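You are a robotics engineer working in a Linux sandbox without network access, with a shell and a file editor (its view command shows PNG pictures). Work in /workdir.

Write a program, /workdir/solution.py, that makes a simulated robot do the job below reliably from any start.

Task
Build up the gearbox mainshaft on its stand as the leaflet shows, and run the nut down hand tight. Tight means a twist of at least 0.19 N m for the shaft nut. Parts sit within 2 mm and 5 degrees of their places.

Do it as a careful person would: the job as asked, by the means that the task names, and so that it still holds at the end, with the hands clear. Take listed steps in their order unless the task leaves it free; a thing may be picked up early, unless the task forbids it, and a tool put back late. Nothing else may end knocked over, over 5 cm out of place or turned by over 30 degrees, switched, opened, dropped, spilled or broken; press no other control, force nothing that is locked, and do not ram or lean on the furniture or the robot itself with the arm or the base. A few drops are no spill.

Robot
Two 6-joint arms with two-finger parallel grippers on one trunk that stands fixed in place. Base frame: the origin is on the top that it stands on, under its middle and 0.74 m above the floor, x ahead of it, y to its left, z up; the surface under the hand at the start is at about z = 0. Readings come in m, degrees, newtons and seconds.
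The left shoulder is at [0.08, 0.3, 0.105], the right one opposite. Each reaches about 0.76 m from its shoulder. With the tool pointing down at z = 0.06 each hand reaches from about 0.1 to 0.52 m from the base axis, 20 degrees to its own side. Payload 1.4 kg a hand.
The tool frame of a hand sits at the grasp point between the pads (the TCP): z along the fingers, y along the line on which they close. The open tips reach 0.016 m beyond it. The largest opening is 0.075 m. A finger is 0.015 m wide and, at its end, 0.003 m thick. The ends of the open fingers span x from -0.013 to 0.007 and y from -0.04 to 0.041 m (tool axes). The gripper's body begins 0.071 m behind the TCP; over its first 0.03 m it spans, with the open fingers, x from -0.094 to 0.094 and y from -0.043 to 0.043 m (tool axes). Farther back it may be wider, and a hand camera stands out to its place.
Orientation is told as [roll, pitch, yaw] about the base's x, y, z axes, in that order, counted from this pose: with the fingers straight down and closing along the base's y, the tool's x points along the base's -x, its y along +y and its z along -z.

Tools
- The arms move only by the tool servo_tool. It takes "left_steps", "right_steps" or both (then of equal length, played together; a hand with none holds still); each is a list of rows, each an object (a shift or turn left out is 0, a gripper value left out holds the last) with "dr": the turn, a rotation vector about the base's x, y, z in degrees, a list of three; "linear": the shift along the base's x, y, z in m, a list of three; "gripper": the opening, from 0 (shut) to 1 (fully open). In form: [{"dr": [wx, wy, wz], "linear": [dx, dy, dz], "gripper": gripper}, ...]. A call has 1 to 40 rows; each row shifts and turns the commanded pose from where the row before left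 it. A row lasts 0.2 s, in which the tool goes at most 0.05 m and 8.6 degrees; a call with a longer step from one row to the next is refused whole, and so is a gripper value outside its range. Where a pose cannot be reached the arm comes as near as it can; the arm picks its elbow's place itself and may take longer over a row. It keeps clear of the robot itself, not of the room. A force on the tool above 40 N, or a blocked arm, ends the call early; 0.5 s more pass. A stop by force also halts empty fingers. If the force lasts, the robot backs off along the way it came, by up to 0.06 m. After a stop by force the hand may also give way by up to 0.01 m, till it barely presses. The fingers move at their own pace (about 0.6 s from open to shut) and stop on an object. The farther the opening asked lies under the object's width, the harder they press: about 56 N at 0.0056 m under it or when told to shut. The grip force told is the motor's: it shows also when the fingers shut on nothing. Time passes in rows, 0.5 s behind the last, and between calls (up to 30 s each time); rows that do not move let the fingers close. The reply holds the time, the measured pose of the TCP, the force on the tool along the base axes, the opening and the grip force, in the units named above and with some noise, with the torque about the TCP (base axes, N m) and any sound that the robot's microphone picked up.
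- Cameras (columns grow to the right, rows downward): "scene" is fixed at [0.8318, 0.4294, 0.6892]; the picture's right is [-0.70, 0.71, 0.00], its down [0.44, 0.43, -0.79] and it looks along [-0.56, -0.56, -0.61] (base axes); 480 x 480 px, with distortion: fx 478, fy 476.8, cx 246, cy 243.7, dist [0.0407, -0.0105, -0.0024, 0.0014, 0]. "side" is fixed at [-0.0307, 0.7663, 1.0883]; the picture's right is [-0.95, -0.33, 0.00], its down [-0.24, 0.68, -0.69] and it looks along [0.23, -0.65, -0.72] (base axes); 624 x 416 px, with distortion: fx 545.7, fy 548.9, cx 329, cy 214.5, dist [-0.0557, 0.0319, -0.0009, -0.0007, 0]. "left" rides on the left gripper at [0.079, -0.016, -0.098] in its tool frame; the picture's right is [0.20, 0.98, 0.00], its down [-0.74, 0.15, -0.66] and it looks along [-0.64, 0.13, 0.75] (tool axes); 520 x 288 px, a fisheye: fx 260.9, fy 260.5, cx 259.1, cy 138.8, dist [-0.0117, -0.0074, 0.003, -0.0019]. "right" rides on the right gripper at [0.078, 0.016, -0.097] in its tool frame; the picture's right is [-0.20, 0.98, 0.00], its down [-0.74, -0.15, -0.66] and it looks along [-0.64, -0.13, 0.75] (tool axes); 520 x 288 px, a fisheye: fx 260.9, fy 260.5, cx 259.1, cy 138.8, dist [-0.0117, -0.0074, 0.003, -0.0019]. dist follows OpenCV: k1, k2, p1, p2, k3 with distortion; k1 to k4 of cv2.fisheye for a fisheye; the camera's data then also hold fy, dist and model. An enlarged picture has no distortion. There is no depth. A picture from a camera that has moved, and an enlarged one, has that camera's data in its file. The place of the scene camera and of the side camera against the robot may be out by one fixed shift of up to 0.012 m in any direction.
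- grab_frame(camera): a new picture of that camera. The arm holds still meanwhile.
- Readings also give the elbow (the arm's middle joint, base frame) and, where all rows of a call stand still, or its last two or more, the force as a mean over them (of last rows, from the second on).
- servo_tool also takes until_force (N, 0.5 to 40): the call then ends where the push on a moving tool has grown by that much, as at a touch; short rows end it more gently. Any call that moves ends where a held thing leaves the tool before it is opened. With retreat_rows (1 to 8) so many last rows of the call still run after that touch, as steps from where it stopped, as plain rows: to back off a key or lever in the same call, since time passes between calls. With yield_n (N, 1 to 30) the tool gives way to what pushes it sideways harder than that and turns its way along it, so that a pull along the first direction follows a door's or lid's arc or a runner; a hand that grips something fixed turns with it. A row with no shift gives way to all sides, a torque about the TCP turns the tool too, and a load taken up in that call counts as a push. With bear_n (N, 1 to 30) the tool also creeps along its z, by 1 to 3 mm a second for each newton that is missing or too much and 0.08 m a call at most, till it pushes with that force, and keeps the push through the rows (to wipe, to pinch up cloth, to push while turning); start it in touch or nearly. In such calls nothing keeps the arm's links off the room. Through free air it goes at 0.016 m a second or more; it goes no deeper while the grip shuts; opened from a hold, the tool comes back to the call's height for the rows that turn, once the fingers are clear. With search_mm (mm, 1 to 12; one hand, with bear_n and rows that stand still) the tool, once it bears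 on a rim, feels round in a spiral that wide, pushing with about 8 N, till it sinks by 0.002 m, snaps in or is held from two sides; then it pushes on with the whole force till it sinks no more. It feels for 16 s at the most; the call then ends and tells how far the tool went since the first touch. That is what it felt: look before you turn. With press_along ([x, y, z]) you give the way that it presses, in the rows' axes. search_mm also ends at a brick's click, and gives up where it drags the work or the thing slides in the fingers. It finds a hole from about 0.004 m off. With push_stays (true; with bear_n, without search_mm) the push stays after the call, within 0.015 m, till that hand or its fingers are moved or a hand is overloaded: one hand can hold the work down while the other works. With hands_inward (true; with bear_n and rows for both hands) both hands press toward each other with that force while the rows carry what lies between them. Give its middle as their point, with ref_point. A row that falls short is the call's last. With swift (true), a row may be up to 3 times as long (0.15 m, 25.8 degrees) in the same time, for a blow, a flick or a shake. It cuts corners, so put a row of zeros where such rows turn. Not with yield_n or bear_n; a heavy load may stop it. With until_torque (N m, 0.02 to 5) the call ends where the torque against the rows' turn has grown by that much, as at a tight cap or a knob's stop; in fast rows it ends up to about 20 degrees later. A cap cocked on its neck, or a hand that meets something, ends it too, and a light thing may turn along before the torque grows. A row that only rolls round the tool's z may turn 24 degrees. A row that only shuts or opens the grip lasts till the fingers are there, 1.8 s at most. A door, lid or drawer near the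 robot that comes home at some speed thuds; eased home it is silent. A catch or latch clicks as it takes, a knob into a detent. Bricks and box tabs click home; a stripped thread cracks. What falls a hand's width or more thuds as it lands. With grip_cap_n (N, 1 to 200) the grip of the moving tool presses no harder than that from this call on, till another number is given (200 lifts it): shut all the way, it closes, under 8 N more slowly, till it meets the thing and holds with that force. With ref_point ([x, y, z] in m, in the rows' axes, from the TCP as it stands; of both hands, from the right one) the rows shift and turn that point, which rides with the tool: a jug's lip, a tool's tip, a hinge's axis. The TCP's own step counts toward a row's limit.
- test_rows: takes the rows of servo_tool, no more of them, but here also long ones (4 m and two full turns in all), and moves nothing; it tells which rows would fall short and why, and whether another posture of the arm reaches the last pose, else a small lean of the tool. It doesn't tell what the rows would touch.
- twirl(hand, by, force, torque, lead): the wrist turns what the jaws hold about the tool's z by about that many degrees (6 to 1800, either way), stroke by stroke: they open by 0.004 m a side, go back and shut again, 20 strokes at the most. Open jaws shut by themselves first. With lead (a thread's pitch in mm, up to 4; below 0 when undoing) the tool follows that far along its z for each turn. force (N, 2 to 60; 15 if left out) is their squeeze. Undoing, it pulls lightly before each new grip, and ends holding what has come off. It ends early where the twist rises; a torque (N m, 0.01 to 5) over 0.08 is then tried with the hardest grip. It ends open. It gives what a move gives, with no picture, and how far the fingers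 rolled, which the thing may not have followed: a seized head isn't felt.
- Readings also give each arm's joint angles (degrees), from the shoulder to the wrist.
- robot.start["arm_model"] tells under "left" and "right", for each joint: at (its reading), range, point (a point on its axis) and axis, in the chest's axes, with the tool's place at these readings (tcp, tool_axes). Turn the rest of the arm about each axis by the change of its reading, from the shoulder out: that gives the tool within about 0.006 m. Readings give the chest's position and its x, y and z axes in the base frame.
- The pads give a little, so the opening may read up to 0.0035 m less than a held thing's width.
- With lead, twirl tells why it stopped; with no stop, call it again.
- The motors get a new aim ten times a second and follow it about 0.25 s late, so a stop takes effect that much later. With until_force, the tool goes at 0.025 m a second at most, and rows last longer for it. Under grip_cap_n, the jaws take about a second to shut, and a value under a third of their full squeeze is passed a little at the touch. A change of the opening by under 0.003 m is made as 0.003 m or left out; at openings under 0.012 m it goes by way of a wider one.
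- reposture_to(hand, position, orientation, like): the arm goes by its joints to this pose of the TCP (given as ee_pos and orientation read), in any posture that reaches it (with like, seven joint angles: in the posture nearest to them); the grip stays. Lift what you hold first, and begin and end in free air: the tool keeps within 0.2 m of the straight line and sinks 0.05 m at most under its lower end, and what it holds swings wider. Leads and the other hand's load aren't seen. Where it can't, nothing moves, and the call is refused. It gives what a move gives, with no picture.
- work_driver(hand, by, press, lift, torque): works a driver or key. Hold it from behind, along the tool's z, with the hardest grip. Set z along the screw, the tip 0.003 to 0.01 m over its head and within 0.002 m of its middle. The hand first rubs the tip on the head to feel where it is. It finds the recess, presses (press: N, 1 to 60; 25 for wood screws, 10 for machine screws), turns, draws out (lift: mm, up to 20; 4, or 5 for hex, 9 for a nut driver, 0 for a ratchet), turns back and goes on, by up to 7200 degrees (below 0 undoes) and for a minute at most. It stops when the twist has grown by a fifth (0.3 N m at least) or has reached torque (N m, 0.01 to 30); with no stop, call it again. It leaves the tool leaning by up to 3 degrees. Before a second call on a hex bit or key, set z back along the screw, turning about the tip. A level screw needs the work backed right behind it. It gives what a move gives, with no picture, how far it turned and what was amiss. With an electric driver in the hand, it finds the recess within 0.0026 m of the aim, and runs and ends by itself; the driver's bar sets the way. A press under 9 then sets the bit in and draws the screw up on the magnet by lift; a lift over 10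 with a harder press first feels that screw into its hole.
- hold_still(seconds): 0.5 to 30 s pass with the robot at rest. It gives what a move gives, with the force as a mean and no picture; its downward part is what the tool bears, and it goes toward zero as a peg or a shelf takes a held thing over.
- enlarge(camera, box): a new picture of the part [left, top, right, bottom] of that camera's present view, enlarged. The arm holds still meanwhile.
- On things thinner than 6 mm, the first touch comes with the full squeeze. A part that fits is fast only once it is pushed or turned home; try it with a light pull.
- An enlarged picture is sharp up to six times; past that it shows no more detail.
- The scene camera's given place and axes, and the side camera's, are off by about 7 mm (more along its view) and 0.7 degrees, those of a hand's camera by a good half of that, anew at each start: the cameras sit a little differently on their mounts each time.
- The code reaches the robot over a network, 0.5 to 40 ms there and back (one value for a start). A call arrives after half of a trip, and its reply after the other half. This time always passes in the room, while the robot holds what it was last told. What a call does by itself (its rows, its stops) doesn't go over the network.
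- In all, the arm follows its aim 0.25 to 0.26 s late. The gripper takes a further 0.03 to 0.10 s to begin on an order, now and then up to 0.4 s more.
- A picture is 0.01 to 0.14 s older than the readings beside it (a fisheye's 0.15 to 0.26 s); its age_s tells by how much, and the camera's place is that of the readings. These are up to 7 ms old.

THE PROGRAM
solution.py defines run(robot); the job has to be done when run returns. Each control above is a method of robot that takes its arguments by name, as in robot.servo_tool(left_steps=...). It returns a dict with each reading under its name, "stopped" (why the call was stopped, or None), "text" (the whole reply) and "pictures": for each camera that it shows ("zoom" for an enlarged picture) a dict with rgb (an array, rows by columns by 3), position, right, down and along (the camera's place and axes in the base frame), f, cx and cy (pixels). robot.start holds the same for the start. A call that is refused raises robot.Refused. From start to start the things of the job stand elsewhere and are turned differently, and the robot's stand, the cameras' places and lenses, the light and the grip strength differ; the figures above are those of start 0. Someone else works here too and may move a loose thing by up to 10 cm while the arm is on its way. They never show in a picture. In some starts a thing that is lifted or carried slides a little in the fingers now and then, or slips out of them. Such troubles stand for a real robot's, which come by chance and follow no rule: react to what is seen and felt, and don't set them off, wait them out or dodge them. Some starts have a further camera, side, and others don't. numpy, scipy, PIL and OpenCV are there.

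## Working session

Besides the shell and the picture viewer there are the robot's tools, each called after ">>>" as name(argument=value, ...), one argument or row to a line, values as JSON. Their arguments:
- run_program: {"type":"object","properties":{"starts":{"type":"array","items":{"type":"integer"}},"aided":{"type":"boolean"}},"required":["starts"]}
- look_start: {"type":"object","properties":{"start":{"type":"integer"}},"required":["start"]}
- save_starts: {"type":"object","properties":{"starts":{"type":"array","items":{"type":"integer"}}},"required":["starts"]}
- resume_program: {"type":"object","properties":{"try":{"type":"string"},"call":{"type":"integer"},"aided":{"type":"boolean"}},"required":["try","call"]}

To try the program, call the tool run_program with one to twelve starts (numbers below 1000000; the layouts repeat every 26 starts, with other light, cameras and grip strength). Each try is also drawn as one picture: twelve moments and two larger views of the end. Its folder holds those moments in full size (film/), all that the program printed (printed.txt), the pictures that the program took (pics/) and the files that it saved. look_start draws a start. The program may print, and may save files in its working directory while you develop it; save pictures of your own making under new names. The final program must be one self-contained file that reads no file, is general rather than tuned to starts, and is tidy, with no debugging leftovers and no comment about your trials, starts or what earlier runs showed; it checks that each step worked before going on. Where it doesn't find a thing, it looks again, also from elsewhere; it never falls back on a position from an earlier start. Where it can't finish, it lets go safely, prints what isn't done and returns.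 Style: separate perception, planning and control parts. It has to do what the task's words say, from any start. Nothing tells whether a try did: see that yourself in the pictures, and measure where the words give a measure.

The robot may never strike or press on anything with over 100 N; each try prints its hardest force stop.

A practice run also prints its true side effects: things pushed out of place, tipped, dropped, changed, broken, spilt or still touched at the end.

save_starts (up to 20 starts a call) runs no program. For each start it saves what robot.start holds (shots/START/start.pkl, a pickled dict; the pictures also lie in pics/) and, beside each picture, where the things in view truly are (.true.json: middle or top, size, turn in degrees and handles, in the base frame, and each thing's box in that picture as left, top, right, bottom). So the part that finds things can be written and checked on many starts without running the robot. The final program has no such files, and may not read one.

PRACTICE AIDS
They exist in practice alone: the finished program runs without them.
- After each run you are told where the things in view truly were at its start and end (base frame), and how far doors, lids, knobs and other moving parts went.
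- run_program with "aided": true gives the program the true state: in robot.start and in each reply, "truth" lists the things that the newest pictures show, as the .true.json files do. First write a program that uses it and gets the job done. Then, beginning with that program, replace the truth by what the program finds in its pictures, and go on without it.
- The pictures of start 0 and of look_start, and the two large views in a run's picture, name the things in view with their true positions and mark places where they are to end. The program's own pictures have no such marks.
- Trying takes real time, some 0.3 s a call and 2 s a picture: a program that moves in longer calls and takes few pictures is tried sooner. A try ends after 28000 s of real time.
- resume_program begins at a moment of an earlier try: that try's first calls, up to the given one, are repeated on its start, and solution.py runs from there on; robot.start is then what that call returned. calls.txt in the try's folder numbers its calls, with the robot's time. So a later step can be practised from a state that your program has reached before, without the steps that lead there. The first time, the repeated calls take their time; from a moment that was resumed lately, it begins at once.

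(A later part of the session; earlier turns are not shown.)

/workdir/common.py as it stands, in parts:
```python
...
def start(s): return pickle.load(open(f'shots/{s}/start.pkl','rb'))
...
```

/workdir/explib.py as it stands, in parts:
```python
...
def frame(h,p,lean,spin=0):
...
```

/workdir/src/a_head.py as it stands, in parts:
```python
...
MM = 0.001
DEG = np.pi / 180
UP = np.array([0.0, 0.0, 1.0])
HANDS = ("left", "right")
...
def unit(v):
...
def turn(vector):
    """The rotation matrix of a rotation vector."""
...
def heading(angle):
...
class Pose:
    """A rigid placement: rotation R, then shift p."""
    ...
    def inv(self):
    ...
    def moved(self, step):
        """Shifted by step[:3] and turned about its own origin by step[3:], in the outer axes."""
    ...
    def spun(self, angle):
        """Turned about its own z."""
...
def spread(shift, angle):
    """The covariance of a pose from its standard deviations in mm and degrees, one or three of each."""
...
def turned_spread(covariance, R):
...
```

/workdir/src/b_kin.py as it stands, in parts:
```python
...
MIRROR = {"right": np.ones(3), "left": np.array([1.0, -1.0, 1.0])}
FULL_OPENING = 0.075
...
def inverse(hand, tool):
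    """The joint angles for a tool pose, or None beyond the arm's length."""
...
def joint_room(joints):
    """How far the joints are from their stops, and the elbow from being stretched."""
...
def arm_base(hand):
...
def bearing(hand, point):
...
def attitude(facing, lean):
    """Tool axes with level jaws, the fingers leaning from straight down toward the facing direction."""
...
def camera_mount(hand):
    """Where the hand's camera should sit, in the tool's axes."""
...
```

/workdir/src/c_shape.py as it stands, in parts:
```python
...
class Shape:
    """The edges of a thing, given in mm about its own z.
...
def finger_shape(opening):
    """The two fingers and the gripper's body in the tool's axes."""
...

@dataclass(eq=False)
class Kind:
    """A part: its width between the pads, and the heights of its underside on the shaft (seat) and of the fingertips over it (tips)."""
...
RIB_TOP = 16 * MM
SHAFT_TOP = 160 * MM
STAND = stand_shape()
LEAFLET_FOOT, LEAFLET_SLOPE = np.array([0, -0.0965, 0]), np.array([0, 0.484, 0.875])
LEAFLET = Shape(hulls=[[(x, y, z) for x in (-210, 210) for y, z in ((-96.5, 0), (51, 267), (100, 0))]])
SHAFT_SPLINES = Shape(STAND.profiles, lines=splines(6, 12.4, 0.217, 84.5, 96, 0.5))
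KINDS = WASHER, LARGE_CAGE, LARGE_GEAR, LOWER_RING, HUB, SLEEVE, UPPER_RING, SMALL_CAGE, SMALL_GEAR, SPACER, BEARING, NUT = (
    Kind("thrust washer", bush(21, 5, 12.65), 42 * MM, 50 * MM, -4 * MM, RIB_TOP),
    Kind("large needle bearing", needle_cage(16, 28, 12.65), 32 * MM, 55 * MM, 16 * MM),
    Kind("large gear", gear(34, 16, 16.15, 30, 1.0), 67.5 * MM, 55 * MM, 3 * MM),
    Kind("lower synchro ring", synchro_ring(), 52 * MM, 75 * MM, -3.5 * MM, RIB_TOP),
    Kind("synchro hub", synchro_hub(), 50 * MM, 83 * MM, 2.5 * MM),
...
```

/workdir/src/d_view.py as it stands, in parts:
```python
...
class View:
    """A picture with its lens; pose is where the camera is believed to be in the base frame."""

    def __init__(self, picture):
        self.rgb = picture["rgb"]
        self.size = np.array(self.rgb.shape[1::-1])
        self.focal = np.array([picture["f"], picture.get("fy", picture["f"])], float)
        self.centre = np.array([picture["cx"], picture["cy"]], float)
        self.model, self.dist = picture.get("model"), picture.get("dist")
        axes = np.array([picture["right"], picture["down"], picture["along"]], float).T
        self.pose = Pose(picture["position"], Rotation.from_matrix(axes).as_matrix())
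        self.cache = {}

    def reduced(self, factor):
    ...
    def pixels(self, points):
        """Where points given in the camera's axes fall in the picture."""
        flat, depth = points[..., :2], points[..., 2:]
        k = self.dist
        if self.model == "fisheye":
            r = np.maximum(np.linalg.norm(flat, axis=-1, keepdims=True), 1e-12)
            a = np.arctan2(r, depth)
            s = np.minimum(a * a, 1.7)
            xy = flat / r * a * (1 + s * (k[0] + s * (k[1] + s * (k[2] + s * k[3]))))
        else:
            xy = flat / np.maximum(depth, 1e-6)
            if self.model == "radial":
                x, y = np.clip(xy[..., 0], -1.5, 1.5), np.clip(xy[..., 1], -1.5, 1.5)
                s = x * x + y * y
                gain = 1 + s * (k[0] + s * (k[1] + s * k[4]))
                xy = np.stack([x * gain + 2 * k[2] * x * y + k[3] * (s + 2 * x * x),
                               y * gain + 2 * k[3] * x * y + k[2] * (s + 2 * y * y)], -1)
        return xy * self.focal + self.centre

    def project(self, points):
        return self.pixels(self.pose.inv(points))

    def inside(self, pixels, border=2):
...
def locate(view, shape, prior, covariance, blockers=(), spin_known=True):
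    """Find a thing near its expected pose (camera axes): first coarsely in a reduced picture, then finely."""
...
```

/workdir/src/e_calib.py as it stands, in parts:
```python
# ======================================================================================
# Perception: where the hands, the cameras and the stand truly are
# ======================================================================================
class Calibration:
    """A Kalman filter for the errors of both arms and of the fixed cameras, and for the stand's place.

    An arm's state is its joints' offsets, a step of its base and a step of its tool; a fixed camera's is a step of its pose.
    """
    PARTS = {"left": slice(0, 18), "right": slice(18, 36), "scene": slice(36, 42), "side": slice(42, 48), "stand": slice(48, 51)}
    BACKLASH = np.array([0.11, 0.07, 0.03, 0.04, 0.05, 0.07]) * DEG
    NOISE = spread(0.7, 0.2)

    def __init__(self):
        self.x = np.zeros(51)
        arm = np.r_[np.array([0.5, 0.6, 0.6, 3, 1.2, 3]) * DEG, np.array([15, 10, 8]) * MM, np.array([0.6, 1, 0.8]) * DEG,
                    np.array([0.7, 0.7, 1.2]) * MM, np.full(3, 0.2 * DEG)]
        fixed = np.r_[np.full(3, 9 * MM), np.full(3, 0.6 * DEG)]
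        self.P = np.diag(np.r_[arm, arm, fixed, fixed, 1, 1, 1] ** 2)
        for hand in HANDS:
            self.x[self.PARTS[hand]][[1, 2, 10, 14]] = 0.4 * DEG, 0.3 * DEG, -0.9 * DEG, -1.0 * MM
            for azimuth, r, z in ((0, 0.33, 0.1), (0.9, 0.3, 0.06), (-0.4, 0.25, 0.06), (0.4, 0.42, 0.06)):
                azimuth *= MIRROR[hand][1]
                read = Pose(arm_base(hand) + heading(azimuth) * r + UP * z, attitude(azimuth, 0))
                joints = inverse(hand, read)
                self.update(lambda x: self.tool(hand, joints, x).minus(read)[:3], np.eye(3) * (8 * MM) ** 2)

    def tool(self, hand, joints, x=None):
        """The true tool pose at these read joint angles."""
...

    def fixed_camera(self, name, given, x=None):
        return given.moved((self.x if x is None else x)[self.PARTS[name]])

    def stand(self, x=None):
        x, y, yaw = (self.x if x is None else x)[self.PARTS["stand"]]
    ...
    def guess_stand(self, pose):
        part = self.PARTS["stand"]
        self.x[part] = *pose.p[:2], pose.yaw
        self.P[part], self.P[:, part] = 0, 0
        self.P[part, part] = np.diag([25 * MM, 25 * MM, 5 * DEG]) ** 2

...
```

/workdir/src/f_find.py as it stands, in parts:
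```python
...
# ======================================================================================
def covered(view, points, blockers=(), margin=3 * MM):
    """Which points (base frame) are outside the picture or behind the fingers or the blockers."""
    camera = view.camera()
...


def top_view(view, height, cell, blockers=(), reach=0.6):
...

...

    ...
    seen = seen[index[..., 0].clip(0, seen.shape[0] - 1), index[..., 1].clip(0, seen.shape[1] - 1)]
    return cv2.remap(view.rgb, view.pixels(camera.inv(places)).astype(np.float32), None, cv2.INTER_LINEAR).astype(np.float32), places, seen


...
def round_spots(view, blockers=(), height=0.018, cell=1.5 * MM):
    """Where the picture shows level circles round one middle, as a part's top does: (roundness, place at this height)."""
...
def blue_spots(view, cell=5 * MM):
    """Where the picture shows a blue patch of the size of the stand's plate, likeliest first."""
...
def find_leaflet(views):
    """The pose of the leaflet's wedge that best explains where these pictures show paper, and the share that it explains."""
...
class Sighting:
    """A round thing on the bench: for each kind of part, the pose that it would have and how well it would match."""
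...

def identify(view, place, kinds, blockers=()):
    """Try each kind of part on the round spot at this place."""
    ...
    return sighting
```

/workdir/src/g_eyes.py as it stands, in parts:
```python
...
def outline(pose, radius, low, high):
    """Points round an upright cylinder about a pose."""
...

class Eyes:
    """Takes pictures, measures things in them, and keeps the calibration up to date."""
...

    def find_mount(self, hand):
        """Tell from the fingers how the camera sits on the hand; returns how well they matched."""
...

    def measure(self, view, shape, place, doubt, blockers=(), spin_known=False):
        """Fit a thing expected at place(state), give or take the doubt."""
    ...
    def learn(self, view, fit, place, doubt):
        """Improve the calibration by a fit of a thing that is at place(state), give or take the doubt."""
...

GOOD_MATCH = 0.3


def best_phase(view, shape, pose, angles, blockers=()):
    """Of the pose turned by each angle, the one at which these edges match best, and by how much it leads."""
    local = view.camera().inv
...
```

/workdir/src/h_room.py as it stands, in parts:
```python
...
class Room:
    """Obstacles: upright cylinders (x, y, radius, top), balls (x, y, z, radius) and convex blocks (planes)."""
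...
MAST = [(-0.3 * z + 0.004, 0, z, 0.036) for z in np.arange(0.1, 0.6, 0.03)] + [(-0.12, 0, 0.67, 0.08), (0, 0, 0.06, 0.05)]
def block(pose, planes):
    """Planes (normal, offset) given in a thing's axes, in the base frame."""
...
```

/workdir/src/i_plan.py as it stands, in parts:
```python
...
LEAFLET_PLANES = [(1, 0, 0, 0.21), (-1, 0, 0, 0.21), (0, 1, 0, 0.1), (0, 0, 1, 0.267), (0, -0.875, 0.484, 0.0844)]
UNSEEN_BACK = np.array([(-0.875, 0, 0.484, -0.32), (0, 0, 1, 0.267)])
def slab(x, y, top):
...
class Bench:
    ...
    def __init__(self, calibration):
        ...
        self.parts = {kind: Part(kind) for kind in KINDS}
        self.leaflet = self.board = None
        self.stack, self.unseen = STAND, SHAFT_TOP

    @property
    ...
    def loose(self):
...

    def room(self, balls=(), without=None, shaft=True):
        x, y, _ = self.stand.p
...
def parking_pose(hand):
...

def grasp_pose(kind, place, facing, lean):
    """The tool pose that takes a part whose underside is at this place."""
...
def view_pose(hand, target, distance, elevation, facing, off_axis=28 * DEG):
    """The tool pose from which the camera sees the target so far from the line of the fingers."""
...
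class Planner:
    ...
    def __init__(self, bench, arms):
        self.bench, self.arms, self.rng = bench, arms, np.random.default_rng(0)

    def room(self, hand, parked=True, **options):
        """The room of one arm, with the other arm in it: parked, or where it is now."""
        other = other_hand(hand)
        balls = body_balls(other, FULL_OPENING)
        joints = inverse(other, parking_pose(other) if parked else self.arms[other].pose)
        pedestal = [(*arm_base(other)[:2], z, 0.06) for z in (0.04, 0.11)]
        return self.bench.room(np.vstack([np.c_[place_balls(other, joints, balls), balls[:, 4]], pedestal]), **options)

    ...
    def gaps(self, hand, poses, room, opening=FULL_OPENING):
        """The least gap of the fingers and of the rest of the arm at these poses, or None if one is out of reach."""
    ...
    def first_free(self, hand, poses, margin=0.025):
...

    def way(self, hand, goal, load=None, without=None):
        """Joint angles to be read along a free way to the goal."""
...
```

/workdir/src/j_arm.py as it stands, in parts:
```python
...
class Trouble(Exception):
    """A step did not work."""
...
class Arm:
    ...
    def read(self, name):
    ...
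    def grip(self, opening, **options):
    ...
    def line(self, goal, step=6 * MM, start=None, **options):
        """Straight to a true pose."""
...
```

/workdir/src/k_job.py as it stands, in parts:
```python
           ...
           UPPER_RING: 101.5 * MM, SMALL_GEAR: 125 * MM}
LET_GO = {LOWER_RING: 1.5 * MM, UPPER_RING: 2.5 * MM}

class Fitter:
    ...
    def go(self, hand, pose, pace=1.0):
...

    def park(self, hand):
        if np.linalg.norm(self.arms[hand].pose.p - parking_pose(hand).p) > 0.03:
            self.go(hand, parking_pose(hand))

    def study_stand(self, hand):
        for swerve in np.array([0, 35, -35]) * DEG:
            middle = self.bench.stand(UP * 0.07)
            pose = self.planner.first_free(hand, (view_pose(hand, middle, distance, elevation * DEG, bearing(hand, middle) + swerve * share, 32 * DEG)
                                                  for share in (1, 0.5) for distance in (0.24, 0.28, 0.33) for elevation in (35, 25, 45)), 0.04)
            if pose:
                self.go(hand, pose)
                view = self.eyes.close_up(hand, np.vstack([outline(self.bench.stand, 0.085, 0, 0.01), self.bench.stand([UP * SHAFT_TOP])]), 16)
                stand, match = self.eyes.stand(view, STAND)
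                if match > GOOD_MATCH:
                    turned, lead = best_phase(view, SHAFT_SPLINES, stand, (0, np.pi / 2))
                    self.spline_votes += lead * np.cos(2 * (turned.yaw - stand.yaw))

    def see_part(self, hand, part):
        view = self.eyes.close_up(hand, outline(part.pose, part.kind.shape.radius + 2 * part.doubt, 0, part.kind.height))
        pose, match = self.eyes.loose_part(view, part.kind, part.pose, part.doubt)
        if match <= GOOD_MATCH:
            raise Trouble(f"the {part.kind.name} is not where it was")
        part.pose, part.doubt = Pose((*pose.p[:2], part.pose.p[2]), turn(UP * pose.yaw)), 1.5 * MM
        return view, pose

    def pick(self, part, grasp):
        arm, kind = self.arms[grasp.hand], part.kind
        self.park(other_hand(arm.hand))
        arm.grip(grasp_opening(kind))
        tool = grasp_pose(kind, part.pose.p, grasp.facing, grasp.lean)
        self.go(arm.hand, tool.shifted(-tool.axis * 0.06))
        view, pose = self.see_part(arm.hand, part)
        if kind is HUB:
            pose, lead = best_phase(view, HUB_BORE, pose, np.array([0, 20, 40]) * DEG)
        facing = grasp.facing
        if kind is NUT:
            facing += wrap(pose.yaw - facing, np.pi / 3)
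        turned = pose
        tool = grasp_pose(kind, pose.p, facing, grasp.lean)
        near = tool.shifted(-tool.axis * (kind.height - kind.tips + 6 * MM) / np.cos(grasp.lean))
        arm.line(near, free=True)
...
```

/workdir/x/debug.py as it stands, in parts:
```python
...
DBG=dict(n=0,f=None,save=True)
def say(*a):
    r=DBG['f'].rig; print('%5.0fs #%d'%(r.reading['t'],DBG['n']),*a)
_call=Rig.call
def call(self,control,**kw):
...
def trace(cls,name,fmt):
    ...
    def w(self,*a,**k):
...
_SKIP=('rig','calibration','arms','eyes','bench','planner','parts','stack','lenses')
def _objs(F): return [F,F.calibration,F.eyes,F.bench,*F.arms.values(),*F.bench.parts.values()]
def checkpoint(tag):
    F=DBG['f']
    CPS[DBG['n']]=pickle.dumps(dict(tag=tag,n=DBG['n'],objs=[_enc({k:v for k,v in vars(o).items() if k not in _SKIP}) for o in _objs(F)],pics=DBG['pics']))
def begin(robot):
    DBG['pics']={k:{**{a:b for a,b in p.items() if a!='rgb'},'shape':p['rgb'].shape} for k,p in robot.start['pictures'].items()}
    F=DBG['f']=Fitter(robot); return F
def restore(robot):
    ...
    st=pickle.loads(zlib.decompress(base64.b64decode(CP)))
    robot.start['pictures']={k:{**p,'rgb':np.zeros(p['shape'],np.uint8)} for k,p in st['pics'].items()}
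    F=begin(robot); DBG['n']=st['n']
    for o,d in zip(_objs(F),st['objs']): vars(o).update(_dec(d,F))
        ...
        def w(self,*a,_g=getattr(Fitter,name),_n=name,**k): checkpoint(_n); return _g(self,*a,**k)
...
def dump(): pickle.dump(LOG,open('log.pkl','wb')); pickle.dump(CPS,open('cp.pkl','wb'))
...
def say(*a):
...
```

```bash
cd /workdir && python3 - <<'E'
def sub(f,a,b,n=1):
    s=open(f).read(); assert s.count(a)>=1,(f,a); open(f,'w').write(s.replace(a,b) if n==0 else s.replace(a,b,n))
# ---- calibration: hands and stand only
s=open('src/e_calib.py').read()
s=s.replace("# Perception: where the hands, the cameras and the stand truly are","# Perception: where the hands and the stand truly are")
s=s.replace('''"""A Kalman filter for the errors of both arms and of the fixed cameras, and for the stand's place.

    An arm's state is its joints' offsets, a step of its base and a step of its tool; a fixed camera's is a step of its pose.
    """''','''"""A Kalman filter for the stand's place and for each arm's errors: its joints' offsets, a step of its base and one of its tool."""''')
s=s.replace('"scene": slice(36, 42), "side": slice(42, 48), "stand": slice(48, 51)','"stand": slice(36, 39)').replace("np.zeros(51)","np.zeros(39)")
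s=s.replace("        fixed = np.r_[np.full(3, 9 * MM), np.full(3, 0.6 * DEG)]\n","").replace("arm, arm, fixed, fixed, 1","arm, arm, 1")
s=s.replace('''    def fixed_camera(self, name, given, x=None):
        return given.moved((self.x if x is None else x)[self.PARTS[name]])

''','').replace("[25 * MM, 25 * MM, 5 * DEG]","[0.08, 0.08, 10 * DEG]")
open('src/e_calib.py','w').write(s)
# ---- views
sub('src/d_view.py','''        else:
            xy = flat / np.maximum(depth, 1e-6)
            if self.model == "radial":
                x, y = np.clip(xy[..., 0], -1.5, 1.5), np.clip(xy[..., 1], -1.5, 1.5)
                s = x * x + y * y
                gain = 1 + s * (k[0] + s * (k[1] + s * k[4]))
                xy = np.stack([x * gain + 2 * k[2] * x * y + k[3] * (s + 2 * x * x),
                               y * gain + 2 * k[3] * x * y + k[2] * (s + 2 * y * y)], -1)
''','''        else:
            xy = flat / np.maximum(depth, 1e-6)
''')
sub('src/d_view.py','''    """A picture with its lens; pose is where the camera is believed to be in the base frame."""

    def __init__(self, picture):
        self.rgb = picture["rgb"]
''','''    """A picture with its lens; camera gives its pose for a state of the calibration, and blockers are the fingers in front of it."""

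    def __init__(self, picture, camera=None, blockers=()):
        self.rgb, self.camera, self.blockers = picture["rgb"], camera, list(blockers)
''')
sub('src/d_view.py','''        axes = np.array([picture["right"], picture["down"], picture["along"]], float).T
        self.pose = Pose(picture["position"], Rotation.from_matrix(axes).as_matrix())
''','')
sub('src/d_view.py','return self.pixels(self.pose.inv(points))','return self.pixels(self.camera().inv(points))')
sub('src/f_find.py','view.pixels(camera.inv(places))','view.project(places)')
s=open('src/f_find.py').read()
a=s.index('def identify(')
s=s[:a]+'''def identify(view, place, rests, blockers=()):
    """Try kinds of part on the round spot at this place; rests tells for each how high its underside would lie."""
    camera, sighting = view.camera(), Sighting(place, {}, {})
    way = place - camera.p
    blockers = view.blockers + [(shape, camera.inv @ pose) for shape, pose in blockers]
    doubt = spread(2.5, 0.8)
    doubt[:3, :3] += np.outer(way, way) * 0.009 ** 2
    for kind, rest in rests.items():
        prior = Pose(place + way * (rest + kind.height - place[2]) / way[2] - UP * kind.height)
        fit = locate(view, kind.shape, camera.inv @ prior, turned_spread(doubt, camera.R.T), blockers, False)
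        ray = camera.R @ fit.pose.p
        sighting.poses[kind] = Pose(camera.p + ray * (rest - camera.p[2]) / ray[2], turn(UP * (camera @ fit.pose).yaw))
        sighting.matches[kind] = fit.score
    return sighting


def assign(sightings, kinds):
    """For each kind that is found, the sighting that is it."""
    matches = np.array([[sighting.matches.get(kind, 0) for sighting in sightings] for kind in kinds]).reshape(len(kinds), -1)
    rows, columns = linear_sum_assignment(np.maximum(matches, GOOD_MATCH), maximize=True)
    return {kinds[k]: sightings[j] for k, j in zip(rows, columns) if matches[k, j] > GOOD_MATCH}


def board_pose(washer, middle, upper):
    """The board's pose from the places of its three parts, one of which may have been taken off."""
    pairs = [(washer, upper, -1, 1), (washer, middle, -1, 0), (middle, upper, 0, 1)]
    a, b, i, j = min(pairs, key=lambda pair: max(abs(np.linalg.norm(pair[1] - pair[0]) - BOARD_PITCH * (pair[3] - pair[2])), 8 * MM))
    along = unit((b - a) * (1, 1, 0))
    return Pose(((a + b) / 2 - along * BOARD_PITCH * (i + j) / 2) * (1, 1, 0), turn(UP * np.arctan2(along[1], along[0])))
'''
s=s.replace("def covered(","GOOD_MATCH = 0.3\nBOARD_PITCH = 85 * MM\n\n\ndef covered(")
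open('src/f_find.py','w').write(s)
sub('src/g_eyes.py','GOOD_MATCH = 0.3\n\n\n','')
s=open('src/g_eyes.py').read()
a=s.index('class Eyes:'); b=s.index('    def find_mount')
s=s[:a]+'''def stand_outline(stand):
    return np.vstack([outline(stand, 0.085, 0, 0.01), stand([UP * SHAFT_TOP])])


class Eyes:
    """Takes pictures with the hands' cameras, measures things in them, and keeps the calibration up to date."""

    def __init__(self, rig, arms, calibration):
        self.rig, self.arms, self.calibration = rig, arms, calibration
        self.lenses = {hand: rig.call("grab_frame", camera=hand)["pictures"][hand] for hand in HANDS}
        self.mounts = {hand: camera_mount(hand) for hand in HANDS}

    def preview(self, hand, tool):
        """What the camera would cover from this pose of the tool."""
        mount = self.mounts[hand]
        return View(self.lenses[hand], lambda: tool @ mount, [(finger_shape(FULL_OPENING), mount.inv)])

    def picture(self, hand, box=None):
        if box is None:
            picture = self.rig.call("grab_frame", camera=hand)["pictures"][hand]
        else:
            picture = self.rig.call("enlarge", camera=hand, box=[int(round(edge)) for edge in box])["pictures"]["zoom"]
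        joints, mount = self.arms[hand].joints, self.mounts[hand]
        return View(picture, lambda x=None: self.calibration.tool(hand, joints, x) @ mount, [(finger_shape(self.arms[hand].width), mount.inv)])

    def close_up(self, hand, points, border=8):
        """An enlarged picture of these points."""
        lens = self.preview(hand, self.arms[hand].pose)
        pixels = lens.project(points)
        low, high = (np.clip(corner, 0, lens.size) for corner in (pixels.min(0) - border, pixels.max(0) + border))
        half = np.clip((high - low).max() / 2, 36, lens.size.min() / 2)
        middle = np.clip((low + high) / 2, half, lens.size - half)
        return self.picture(hand, [*(middle - half), *(middle + half)])

'''+s[b:]
s=s.replace('''    def measure(self''','''    def find_stand(self, hand, view, known):
        """Try the blue patches in a picture till one is the stand; known tells whether it has been found before."""
        for place in blue_spots(view):
            close = self.close_up(hand, stand_outline(Pose(place)), 16)
            camera = close.camera()
            doubt = spread(12, 2.5)
            doubt[:3, :3] += np.outer(place - camera.p, place - camera.p) * 0.08 ** 2
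            fit = locate(close, STAND, camera.inv @ Pose(place), turned_spread(doubt, camera.R.T), close.blockers, False)
            if fit.score > 1.3 * GOOD_MATCH and fit.count > 200:
                if not known:
                    self.calibration.guess_stand(camera @ fit.pose)
                fit.pose = fit.pose.spun(np.round((self.calibration.stand().yaw - (camera @ fit.pose).yaw) / (np.pi / 2)) * np.pi / 2)
                self.learn(close, fit, self.calibration.stand, np.zeros((6, 6)))
                return True
        return False

    def measure(self''')
open('src/g_eyes.py','w').write(s)
# ---- planning
s=open('src/i_plan.py').read()
s=s.replace("self.leaflet = self.board = None\n        self.stack, self.unseen = STAND, SHAFT_TOP\n","self.leaflet = self.board = None\n        self.stack, self.stand_found, self.unseen = STAND, False, SHAFT_TOP\n")
a=s.index('    def room(self, balls=()'); b=s.index('def grasp_pose')
s=s[:a]+'''    def blockers(self):
        """What may stand between a camera and a loose part."""
        posts = [(PEDESTAL, Pose(place)) for place in (arm_base("left"), arm_base("right"), np.zeros(3))]
        return [(self.stack, self.stand)] + posts + [(LEAFLET, self.leaflet)] * bool(self.leaflet)

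    def rest(self, kind, place):
        """How high a part's underside lies at this place."""
        if self.board is None:
            return kind.rest
        x, y, _ = abs(self.board.inv(place))
        return RIB_TOP if x < 0.125 and y < 0.025 else 0.01 if abs(self.stand.inv(place)[:2]).max() < 0.06 else 0.0

    def back_wall(self):
        """The wall runs along one side of the stand's plate, behind the leaflet and all parts."""
        way = heading(self.stand.yaw + np.round((self.leaflet.yaw + np.pi / 2 - self.stand.yaw) / (np.pi / 2)) * np.pi / 2)
        things = [self.leaflet((x, 0.09, 0)) @ way for x in (-0.21, 0.21)] + [part.pose.p @ way + 0.05 for part in self.loose()]
        return np.array([np.r_[-way, -max(things)]])

    def room(self, balls=(), without=None, shaft=True):
        x, y, _ = self.stand.p
        cylinders = [(*part.pose.p[:2], part.kind.shape.radius, part.pose.p[2] + part.kind.height) for part in self.loose() if part is not without]
        cylinders += [(*arm_base(hand)[:2], 0.05, 0.02) for hand in HANDS]
        blocks = [block(self.leaflet, LEAFLET_PLANES), self.back_wall()] if self.leaflet else [UNSEEN_BACK]
        if self.stand_found:
            cylinders += [(x, y, 0.036, 0.033)]
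            blocks.append(block(self.stand, slab(0.06, 0.06, 0.015)))
        if self.stand_found and shaft:
            cylinders += [(x, y, 0.019, 0.05), (x, y, 0.012, SHAFT_TOP)]
            cylinders += [(x, y, kind.shape.radius, kind.seat + kind.height) for kind, part in self.parts.items() if part.fitted]
        if self.unseen:
            blocks.append(np.array([(0, 0, 1, self.unseen)]))
        if self.board:
            blocks += [block(self.board, slab(0.125, 0.033, 0.008)), block(self.board, slab(0.12, 0.008, RIB_TOP))]
        return Room(cylinders, np.vstack([MAST, np.reshape(balls, (-1, 4))]), blocks)


def other_hand(hand):
    return HANDS[hand == "left"]


def raised_pose(hand, inward, reach=0.2, height=0.21, lean=25, swerve=0):
    """A tool pose over the bench, so many degrees inward of straight ahead of the arm's base."""
    side = -MIRROR[hand][1] * DEG
    return Pose(arm_base(hand) + heading(-inward * side) * reach + UP * height, attitude(-(inward + swerve) * side, lean * DEG))


LOOKOUTS = [(inward, *rest) for inward in range(-100, 121, 20) for rest in (
    (0.2, 0.21, 25), (0.33, 0.2, 25), (0.3, 0.15, 5), (0.18, 0.11, 5), (0.2, 0.11, 0, 70), (0.2, 0.11, 0, -70))]
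BENCH_CELLS = np.array(list(itertools.product(np.arange(0.03, 0.72, 0.03), np.arange(-0.66, 0.67, 0.03), [0.018])))


def oversight(view, places, blockers):
    """How well a view shows parts at these places, from 0 to 1."""
    distance = np.linalg.norm(places - view.camera().p, axis=1)
    free = ~covered(view, places, blockers, 0.01) & view.inside(view.project(places), 0.035 * view.focal[0] / distance[:, None])
    return free * np.clip((0.56 - distance) / 0.25, 0, 0.95)


'''+s[b:]
s=s.replace('''        self.bench, self.arms, self.rng = bench, arms, np.random.default_rng(0)
''','''        self.bench, self.arms, self.rng = bench, arms, np.random.default_rng(0)
        self.parking = {hand: raised_pose(hand, 0) for hand in HANDS}

    def choose_parking(self):
        """Each arm waits on its outer side, as far as the wall allows."""
        for hand in HANDS:
            poses = [raised_pose(hand, inward, reach) for inward, reach in ((-55, 0.24), (-80, 0.22), (-100, 0.2), (-20, 0.2))]
            self.parking[hand] = self.first_free(hand, poses, 0.035) or self.parking[hand]
''').replace("parking_pose(other) if parked","self.parking[other] if parked")
s=s.replace('''    def way(self, hand''','''    def lookouts(self):
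        """The free poses from which a hand's camera can overlook the bench."""
        rooms = {hand: self.room(hand) for hand in HANDS}
        poses = [(hand, raised_pose(hand, *lookout)) for hand in HANDS for lookout in LOOKOUTS]
        return [(hand, pose) for hand, pose in poses if min(self.gaps(hand, [pose], rooms[hand]) or [0]) > 0.025]

    def way(self, hand''')
open('src/i_plan.py','w').write(s)
sub('src/c_shape.py','LEAFLET_FOOT,','PEDESTAL = Shape([[(0, 0), (52, 0), (52, 60), (40, 160), (0, 160)]])\nLEAFLET_FOOT,')
# ---- job
s=open('src/k_job.py').read()
a=s.index('    def park('); b=s.index('    def see_part')
s=s[:a]+'''    def park(self, hand):
        if np.linalg.norm(self.arms[hand].pose.p - self.planner.parking[hand].p) > 0.03:
            self.go(hand, self.planner.parking[hand])

    def visit(self, hand, pose):
        """Take an empty hand to a pose; tells whether it got there."""
        try:
            self.park(other_hand(hand))
            self.go(hand, pose)
        except Trouble:
            return False
        return True

    def draw_back(self, hand):
        arm = self.arms[hand]
        if arm.width < FULL_OPENING - 3 * MM:
            arm.grip(FULL_OPENING)
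        self.eyes.find_mount(hand)
        arm.line(Pose(arm.pose.p + (-0.02, 0, 0.07), attitude(0, 18 * DEG)), 0.012, free=True)
        arm.line(self.planner.parking[hand], 0.015, free=True)

    def find_stand(self, views):
        """Look for the stand with each hand, which also tells how its camera leans; the pictures are added to the views."""
        for hand in HANDS:
            for lookout in [(40,), (20,), (60,), (0,), (80,), (30, 0.26, 0.21, 20), (55, 0.26, 0.21, 20)]:
                if self.visit(hand, raised_pose(hand, *lookout)):
                    views.append(self.eyes.picture(hand))
                    if self.eyes.find_stand(hand, views[-1], self.bench.stand_found):
                        self.bench.stand_found = True
                        break
        if not self.bench.stand_found:
            raise Trouble("the stand is not to be seen")
        self.bench.unseen = 0.045

    def study_stand(self, hand):
        """Measure the stand from three sides, to learn the arm's errors and how the shaft's splines lie."""
        for swerve in np.array([0, 35, -35]) * DEG:
            middle = self.bench.stand(UP * 0.07)
            pose = self.planner.first_free(hand, (view_pose(hand, middle, distance, elevation * DEG, bearing(hand, middle) + swerve * share, 32 * DEG)
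                                                  for share in (1, 0.5) for distance in (0.24, 0.28, 0.33) for elevation in (35, 25, 45)), 0.04)
            if pose and self.visit(hand, pose):
                view = self.eyes.close_up(hand, stand_outline(self.bench.stand), 16)
                stand, match = self.eyes.stand(view, STAND)
                if match > GOOD_MATCH:
                    turned, lead = best_phase(view, SHAFT_SPLINES, stand, (0, np.pi / 2))
                    self.spline_votes += lead * np.cos(2 * (turned.yaw - stand.yaw))

    def look_over(self, hand, sightings, kinds):
        """Add what this hand's camera shows of round things that are not yet known to the sightings."""
        blockers = self.bench.blockers()
        for _, place in round_spots(self.eyes.picture(hand), blockers):
            known = [part for part in self.bench.loose() if np.linalg.norm((part.pose.p - place)[:2]) < 0.025]
            earlier = [other for other in sightings if np.linalg.norm(other.place - place) < 0.035]
            if known or any(other.clearness > CLEAR for other in earlier):
                continue
            view = self.eyes.close_up(hand, outline(Pose(place), 0.04, -0.025, 0.015), 4)
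            sighting = identify(view, place, {kind: self.bench.rest(kind, place) for kind in KINDS}, blockers)
            if all(sighting.clearness > other.clearness for other in earlier):
                sightings[:] = [other for other in sightings if other not in earlier] + [sighting]

    def search(self, kinds, around=None):
        """Look over the bench, first round this place, till these parts are found."""
        need = np.ones(len(BENCH_CELLS)) if around is None else np.exp(-np.linalg.norm(BENCH_CELLS - around, axis=1) / 0.08) + 0.003
        lookouts, blockers, sightings, found = self.planner.lookouts(), self.bench.blockers(), [], {}
        covers = np.array([oversight(self.eyes.preview(hand, pose), BENCH_CELLS, blockers) for hand, pose in lookouts])
        for _ in range(min(30, len(lookouts))):
            unclear = [sighting.place for sighting in found.values() if sighting.clearness <= CLEAR]
            if len(found) == len(kinds) and not unclear:
                break
            wanted = need * (len(found) < len(kinds)) / need.sum()
            for place in unclear:
                wanted[np.linalg.norm(BENCH_CELLS - place, axis=1).argmin()] += 0.05
            effort = [1 + 2 * np.linalg.norm(pose.p - self.arms[hand].pose.p) for hand, pose in lookouts]
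            k = (covers @ wanted / effort).argmax()
            if self.visit(*lookouts[k]):
                self.look_over(lookouts[k][0], sightings, kinds)
                need, found = need * (1 - covers[k]), assign(sightings, kinds)
            covers[k] = 0
        for kind, sighting in found.items():
            self.bench.parts[kind].pose, self.bench.parts[kind].doubt = sighting.poses[kind], 5 * MM
        if len(found) < len(kinds):
            raise Trouble("not to be seen: " + ", ".join(kind.name for kind in kinds if kind not in found))

    def get_ready(self):
        views = []
        for hand in HANDS:
            self.draw_back(hand)
            views.append(self.eyes.picture(hand))
        self.find_stand(views)
        for hand in HANDS:
            self.study_stand(hand)
        leaflet, share = find_leaflet(views)
        if share > 0.35:
            self.bench.leaflet = leaflet
            self.planner.choose_parking()
        self.search(KINDS)
        self.bench.board = board_pose(*(self.bench.parts[kind].pose.p for kind in (WASHER, LOWER_RING, UPPER_RING)))
        self.bench.unseen = 0

'''+s[b:]
s=s.replace("LET_GO = {","CLEAR = 0.08\nLET_GO = {")
open('src/k_job.py','w').write(s)
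sub('src/f_find.py','@dataclass\nclass Sighting','@dataclass(eq=False)\nclass Sighting')
E
cat > x/survey.py <<'E'
OUT=dict(close=[],plain=[])
def pack(v): return dict(rgb=cv2.imencode('.jpg',v.rgb,[1,96])[1],f=v.focal[0],fy=v.focal[1],cx=v.centre[0],cy=v.centre[1],model=v.model,dist=v.dist,cam=(v.camera().p,v.camera().R),
   fing=(v.width,v.blockers[0][1].p,v.blockers[0][1].R),hand=v.hand,n=DBG['n'])
_pic=Eyes.picture
def pic(self,hand,box=None):
    v=_pic(self,hand,box); v.width=self.arms[hand].width; v.hand=hand
    if box is None: OUT['plain'].append(v)
    return v
Eyes.picture=pic
_id=identify
def identify(view,place,rests,bl=()):
    DBG['save']=False; S=_id(view,place,rests,bl); DBG['save']=True
    OUT['close'].append(dict(pack(view),place=place,m=[S.matches[k] for k in KINDS])); return S
def run(robot):
    F=begin(robot); B=F.bench
    try: F.get_ready()
    finally:
        OUT['plain']=[pack(v) for v in OUT['plain']]; OUT['stand']=(B.stand.p,B.stand.R); OUT['leaflet']=B.leaflet and (B.leaflet.p,B.leaflet.R)
        OUT['parts']=[p.pose and p.pose.p for p in B.parts.values()]; OUT['board']=B.board and (B.board.p,B.board.R); OUT['x']=F.calibration.x
        pickle.dump(OUT,open('survey.pkl','wb')); checkpoint('ready'); dump(); say('===',len(OUT['plain']),len(OUT['close']),'votes %.2f'%F.spline_votes)
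E
python3 - <<'E'
s=open('/workdir/x/debug.py').read()
s=s.replace("""    DBG['pics']={k:{**{a:b for a,b in p.items() if a!='rgb'},'shape':p['rgb'].shape} for k,p in robot.start['pictures'].items()}
""","").replace(",pics=DBG['pics']","").replace("""    robot.start['pictures']={k:{**p,'rgb':np.zeros(p['shape'],np.uint8)} for k,p in st['pics'].items()}
""","")
s=s.replace("for k,v in vars(o).items() if k not in _SKIP}) for o in _objs(F)]","for k,v in vars(o).items() if k not in _SKIP}) for o in _objs(F)]").replace("[F,F.calibration,F.eyes,F.bench,","[F,F.calibration,F.eyes,F.bench,F.planner,")
s=s.replace("def say(*a):\n    r=DBG['f'].rig; print('%5.0fs #%d'%(r.reading['t'],DBG['n']),*a)\n","")
s+='''trace(Eyes,'find_stand',lambda s,r,n,h,*a:'%s %s n=%d %.2f %d %s'%(h,r,n,DBG['fit'].score,DBG['fit'].count,s.calibration.stand().p/MM))
trace(Fitter,'visit',lambda s,r,n,h,p:'%s %s %s'%(h,r,p.p/MM))
'''
open('/workdir/x/debug.py','w').write(s)
E
python3 - <<'E'
from lib import *
for h in HANDS: print(h,raised_pose(h,40).p,raised_pose(h,-55,.24).p, inverse(h,raised_pose(h,40))/DEG)
print(sum(joint_room(inverse('left',raised_pose('left',*l)))>5*DEG for l in LOOKOUTS),len(LOOKOUTS))
for l in LOOKOUTS[30:36]: q=inverse('left',raised_pose('left',*l)); print(l,q is not None and q/DEG,joint_room(q)/DEG)
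print(inverse('left',Pose((.38,.3,.19),attitude(0,18*DEG)))/DEG)
E
python3 build.py x/debug.py x/survey.py
```

```text
left [0.2132 0.1714 0.21  ] [0.1977 0.4966 0.21  ] [ 40.     -25.1492 104.9568  75.1924  90.      -0.    ]
right [ 0.2132 -0.1714  0.21  ] [ 0.1977 -0.4966  0.21  ] [ 40.     -25.1492 104.9568  75.1924  90.      -0.    ]
72 72
(0, 0.2, 0.21, 25) [  0.     -25.1492 104.9568  75.1924  90.       0.    ] 12.807557731585922
(0, 0.33, 0.2, 25) [ 0.      1.1424 87.1125 66.7452 90.      0.    ] 21.254836116723418
(0, 0.3, 0.15, 5) [ 0.     11.4431 85.6087 77.9482 90.      0.    ] 10.051824969251035
(0, 0.18, 0.11, 5) [  0.     -15.2109 120.4553  69.7556  90.       0.    ] 18.24439821071831
(0, 0.2, 0.11, 0, 70) [ 10.8832 -11.5589 118.3526  73.2063  90.     -59.1168] 14.793687810875413
(0, 0.2, 0.11, 0, -70) [-10.8832 -11.5589 118.3526  73.2063  90.      59.1168] 14.793687810875413
[ 0.      5.1409 83.8753 72.9838 90.      0.    ]
1929 lines
```

>>> run_program(
  starts=[15,23,0,19],
)

```text
start 15: the program crashed; ended at 0 s after 0 calls; force stops 0; side effects: none; picture: runs/022_start15/film.png
truly, at the start (base frame, m): thrust washer middle [0.519, 0.408, 0.019], turned -166.0 degrees; large needle bearing middle [0.264, 0.08, 0.014], turned -105.0 degrees; large gear middle [0.659, 0.266, 0.014], turned 98.0 degrees; synchro ring middle [0.437, 0.387, 0.02], turned -166.0 degrees; synchro hub middle [0.468, 0.215, 0.008], turned -99.0 degrees; selector sleeve middle [0.538, 0.141, 0.012], turned 162.0 degrees; synchro ring middle [0.354, 0.366, 0.02], turned -166.0 degrees; small needle bearing middle [0.233, 0.278, 0.013], turned -131.0 degrees; small gear middle [0.13, 0.042, 0.013], turned -123.0 degrees; spacer middle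 [0.075, -0.072, 0.006], turned 118.0 degrees; ball bearing middle [0.319, -0.036, 0.007], turned -123.0 degrees; shaft nut middle [0.562, 0.495, 0.008], turned 37.0 degrees; parts board middle [0.437, 0.387, 0.008], turned -166.0 degrees; leaflet middle [0.562, -0.085, 0.133], turned -129.0 degrees
truly, at the end (base frame, m): thrust washer middle [0.519, 0.408, 0.019], turned -166.0 degrees; large needle bearing middle [0.264, 0.08, 0.014], turned -105.0 degrees; large gear middle [0.659, 0.266, 0.014], turned 98.0 degrees; synchro ring middle [0.437, 0.387, 0.02], turned -166.0 degrees; synchro hub middle [0.468, 0.215, 0.008], turned -99.0 degrees; selector sleeve middle [0.538, 0.141, 0.012], turned 162.0 degrees; synchro ring middle [0.354, 0.366, 0.02], turned -166.0 degrees; small needle bearing middle [0.233, 0.278, 0.013], turned -131.0 degrees; small gear middle [0.13, 0.042, 0.013], turned -123.0 degrees; spacer middle [0.075, -0.072, 0.006], turned 118.0 degrees; ball bearing middle [0.319, -0.036, 0.007], turned -123.0 degrees; shaft nut middle [0.562, 0.495, 0.008], turned 37.0 degrees; parts board middle [0.437, 0.387, 0.008], turned -166.0 degrees; leaflet middle [0.562, -0.085, 0.133], turned -129.0 degrees
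Traceback (most recent call last):
  File "solution.py", line 1899, in <module>
    _say=say
         ^^^
NameError: name 'say' is not defined

start 23: the program crashed; ended at 0 s after 0 calls; force stops 0; side effects: none; picture: runs/022_start23/film.png
truly, at the start (base frame, m): thrust washer middle [0.237, 0.336, 0.019], turned -91.0 degrees; large needle bearing middle [0.119, -0.087, 0.014], turned -78.0 degrees; large gear middle [0.359, 0.128, 0.014], turned 18.0 degrees; synchro ring middle [0.236, 0.251, 0.02], turned -91.0 degrees; synchro hub middle [0.394, -0.088, 0.008], turned 79.0 degrees; selector sleeve middle [0.053, 0.101, 0.012], turned -32.0 degrees; synchro ring middle [0.234, 0.166, 0.02], turned -91.0 degrees; small needle bearing middle [0.192, 0.005, 0.013], turned -123.0 degrees; small gear middle [0.272, -0.223, 0.013], turned -124.0 degrees; spacer middle [0.324, -0.347, 0.006], turned 178.0 degrees; ball bearing middle [0.376, -0.178, 0.007], turned -85.0 degrees; shaft nut middle [0.32, 0.367, 0.008], turned -80.0 degrees; parts board middle [0.236, 0.251, 0.008], turned -91.0 degrees; leaflet middle [0.592, 0.105, 0.133], turned -78.0 degrees
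truly, at the end (base frame, m): thrust washer middle [0.237, 0.336, 0.019], turned -91.0 degrees; large needle bearing middle [0.119, -0.087, 0.014], turned -78.0 degrees; large gear middle [0.359, 0.128, 0.014], turned 18.0 degrees; synchro ring middle [0.236, 0.251, 0.02], turned -91.0 degrees; synchro hub middle [0.394, -0.088, 0.008], turned 79.0 degrees; selector sleeve middle [0.053, 0.101, 0.012], turned -32.0 degrees; synchro ring middle [0.234, 0.166, 0.02], turned -91.0 degrees; small needle bearing middle [0.192, 0.005, 0.013], turned -123.0 degrees; small gear middle [0.272, -0.223, 0.013], turned -124.0 degrees; spacer middle [0.324, -0.347, 0.006], turned 178.0 degrees; ball bearing middle [0.376, -0.178, 0.007], turned -85.0 degrees; shaft nut middle [0.32, 0.367, 0.008], turned -80.0 degrees; parts board middle [0.236, 0.251, 0.008], turned -91.0 degrees; leaflet middle [0.592, 0.105, 0.133], turned -78.0 degrees
Traceback (most recent call last):
  File "solution.py", line 1899, in <module>
    _say=say
         ^^^
NameError: name 'say' is not defined

start 0: the program crashed; ended at 0 s after 0 calls; force stops 0; side effects: none; picture: runs/022_start0/film.png
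truly, at the start (base frame, m): thrust washer middle [0.238, 0.092, 0.019], turned -89.0 degrees; large needle bearing middle [0.383, -0.3, 0.014], turned 83.0 degrees; large gear middle [0.467, 0.248, 0.014], turned 52.0 degrees; synchro ring middle [0.24, 0.007, 0.02], turned -89.0 degrees; synchro hub middle [0.148, -0.418, 0.008], turned 106.0 degrees; selector sleeve middle [0.389, 0.028, 0.012], turned 173.0 degrees; synchro ring middle [0.242, -0.078, 0.02], turned -89.0 degrees; small needle bearing middle [0.417, -0.136, 0.013], turned -39.0 degrees; small gear middle [0.402, -0.405, 0.013], turned -116.0 degrees; spacer middle [0.258, -0.319, 0.006], turned -91.0 degrees; ball bearing middle [0.167, -0.312, 0.007], turned 134.0 degrees; shaft nut middle [0.121, 0.077, 0.008], turned -107.0 degrees; leaflet middle [0.61, -0.203, 0.133], turned -100.0 degrees; parts board middle [0.24, 0.007, 0.008], turned -89.0 degrees
truly, at the end (base frame, m): thrust washer middle [0.238, 0.092, 0.019], turned -89.0 degrees; large needle bearing middle [0.383, -0.3, 0.014], turned 83.0 degrees; large gear middle [0.467, 0.248, 0.014], turned 52.0 degrees; synchro ring middle [0.24, 0.007, 0.02], turned -89.0 degrees; synchro hub middle [0.148, -0.418, 0.008], turned 106.0 degrees; selector sleeve middle [0.389, 0.028, 0.012], turned 173.0 degrees; synchro ring middle [0.242, -0.078, 0.02], turned -89.0 degrees; small needle bearing middle [0.417, -0.136, 0.013], turned -39.0 degrees; small gear middle [0.402, -0.405, 0.013], turned -116.0 degrees; spacer middle [0.258, -0.319, 0.006], turned -91.0 degrees; ball bearing middle [0.167, -0.312, 0.007], turned 134.0 degrees; shaft nut middle [0.121, 0.077, 0.008], turned -107.0 degrees; leaflet middle [0.61, -0.203,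 0.133], turned -100.0 degrees; parts board middle [0.24, 0.007, 0.008], turned -89.0 degrees
Traceback (most recent call last):
  File "solution.py", line 1899, in <module>
    _say=say
         ^^^
NameError: name 'say' is not defined

start 19: the program crashed; ended at 0 s after 0 calls; force stops 0; side effects: none; picture: runs/022_start19/film.png
truly, at the start (base frame, m): thrust washer middle [0.232, 0.426, 0.019], turned -87.0 degrees; large needle bearing middle [0.191, -0.048, 0.014], turned -91.0 degrees; large gear middle [0.343, 0.35, 0.014], turned -1.0 degrees; synchro ring middle [0.237, 0.341, 0.02], turned -87.0 degrees; synchro hub middle [0.125, -0.013, 0.008], turned -59.0 degrees; selector sleeve middle [0.157, 0.102, 0.012], turned 138.0 degrees; synchro ring middle [0.242, 0.257, 0.02], turned -87.0 degrees; small needle bearing middle [0.08, 0.097, 0.013], turned -54.0 degrees; small gear middle [0.304, -0.178, 0.013], turned -109.0 degrees; spacer middle [0.066, -0.169, 0.006], turned -129.0 degrees; ball bearing middle [0.508, -0.146, 0.007], turned -108.0 degrees; shaft nut middle [0.438, 0.407, 0.008], turned -54.0 degrees; leaflet middle [0.524, 0.136, 0.133], turned -90.0 degrees; parts board middle [0.237, 0.341, 0.008], turned -87.0 degrees
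truly, at the end (base frame, m): thrust washer middle [0.232, 0.426, 0.019], turned -87.0 degrees; large needle bearing middle [0.191, -0.048, 0.014], turned -91.0 degrees; large gear middle [0.343, 0.35, 0.014], turned -1.0 degrees; synchro ring middle [0.237, 0.341, 0.02], turned -87.0 degrees; synchro hub middle [0.125, -0.013, 0.008], turned -59.0 degrees; selector sleeve middle [0.157, 0.102, 0.012], turned 138.0 degrees; synchro ring middle [0.242, 0.257, 0.02], turned -87.0 degrees; small needle bearing middle [0.08, 0.097, 0.013], turned -54.0 degrees; small gear middle [0.304, -0.178, 0.013], turned -109.0 degrees; spacer middle [0.066, -0.169, 0.006], turned -129.0 degrees; ball bearing middle [0.508, -0.146, 0.007], turned -108.0 degrees; shaft nut middle [0.438, 0.407, 0.008], turned -54.0 degrees; leaflet middle [0.524, 0.136, 0.133], turned -90.0 degrees; parts board middle [0.237, 0.341, 0.008], turned -87.0 degrees
Traceback (most recent call last):
  File "solution.py", line 1899, in <module>
    _say=say
         ^^^
NameError: name 'say' is not defined
```

```bash
cd /workdir && sed -i '/^_say=say$/d' x/debug.py && cat >> build.py <<'E'
import os,dis,builtins,types,re,tempfile
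os.chdir(tempfile.mkdtemp()); G={}; code=compile(text,'solution.py','exec'); exec(code,G)
def walk(c):
    for i in dis.get_instructions(c):
        if i.opname=='LOAD_GLOBAL' and i.argval not in G and not hasattr(builtins,i.argval): print('UNDEFINED',i.argval,c.co_name)
    for k in c.co_consts:
        if isinstance(k,types.CodeType): walk(k)
walk(code)
known=set(re.findall(r'def (\w+)',text))|set(re.findall(r'\.(\w+)(?:, [\w.]+)* (?:[-+]?=)',text))|set(re.findall(r'self\.(\w+)(?=[^\n]* = )',text))|set(re.findall(r'^    (\w+)(?:, \w+)*(?::| =)',text,re.M))|{'BORDER'}
for n in sorted(set(re.findall(r'(?:self|arm|bench|planner|eyes|part|kind)\.(\w+)',text))-known): print('UNKNOWN ATTR',n)
E
python3 build.py x/debug.py x/survey.py
```

```text
1928 lines
UNKNOWN ATTR _last
```

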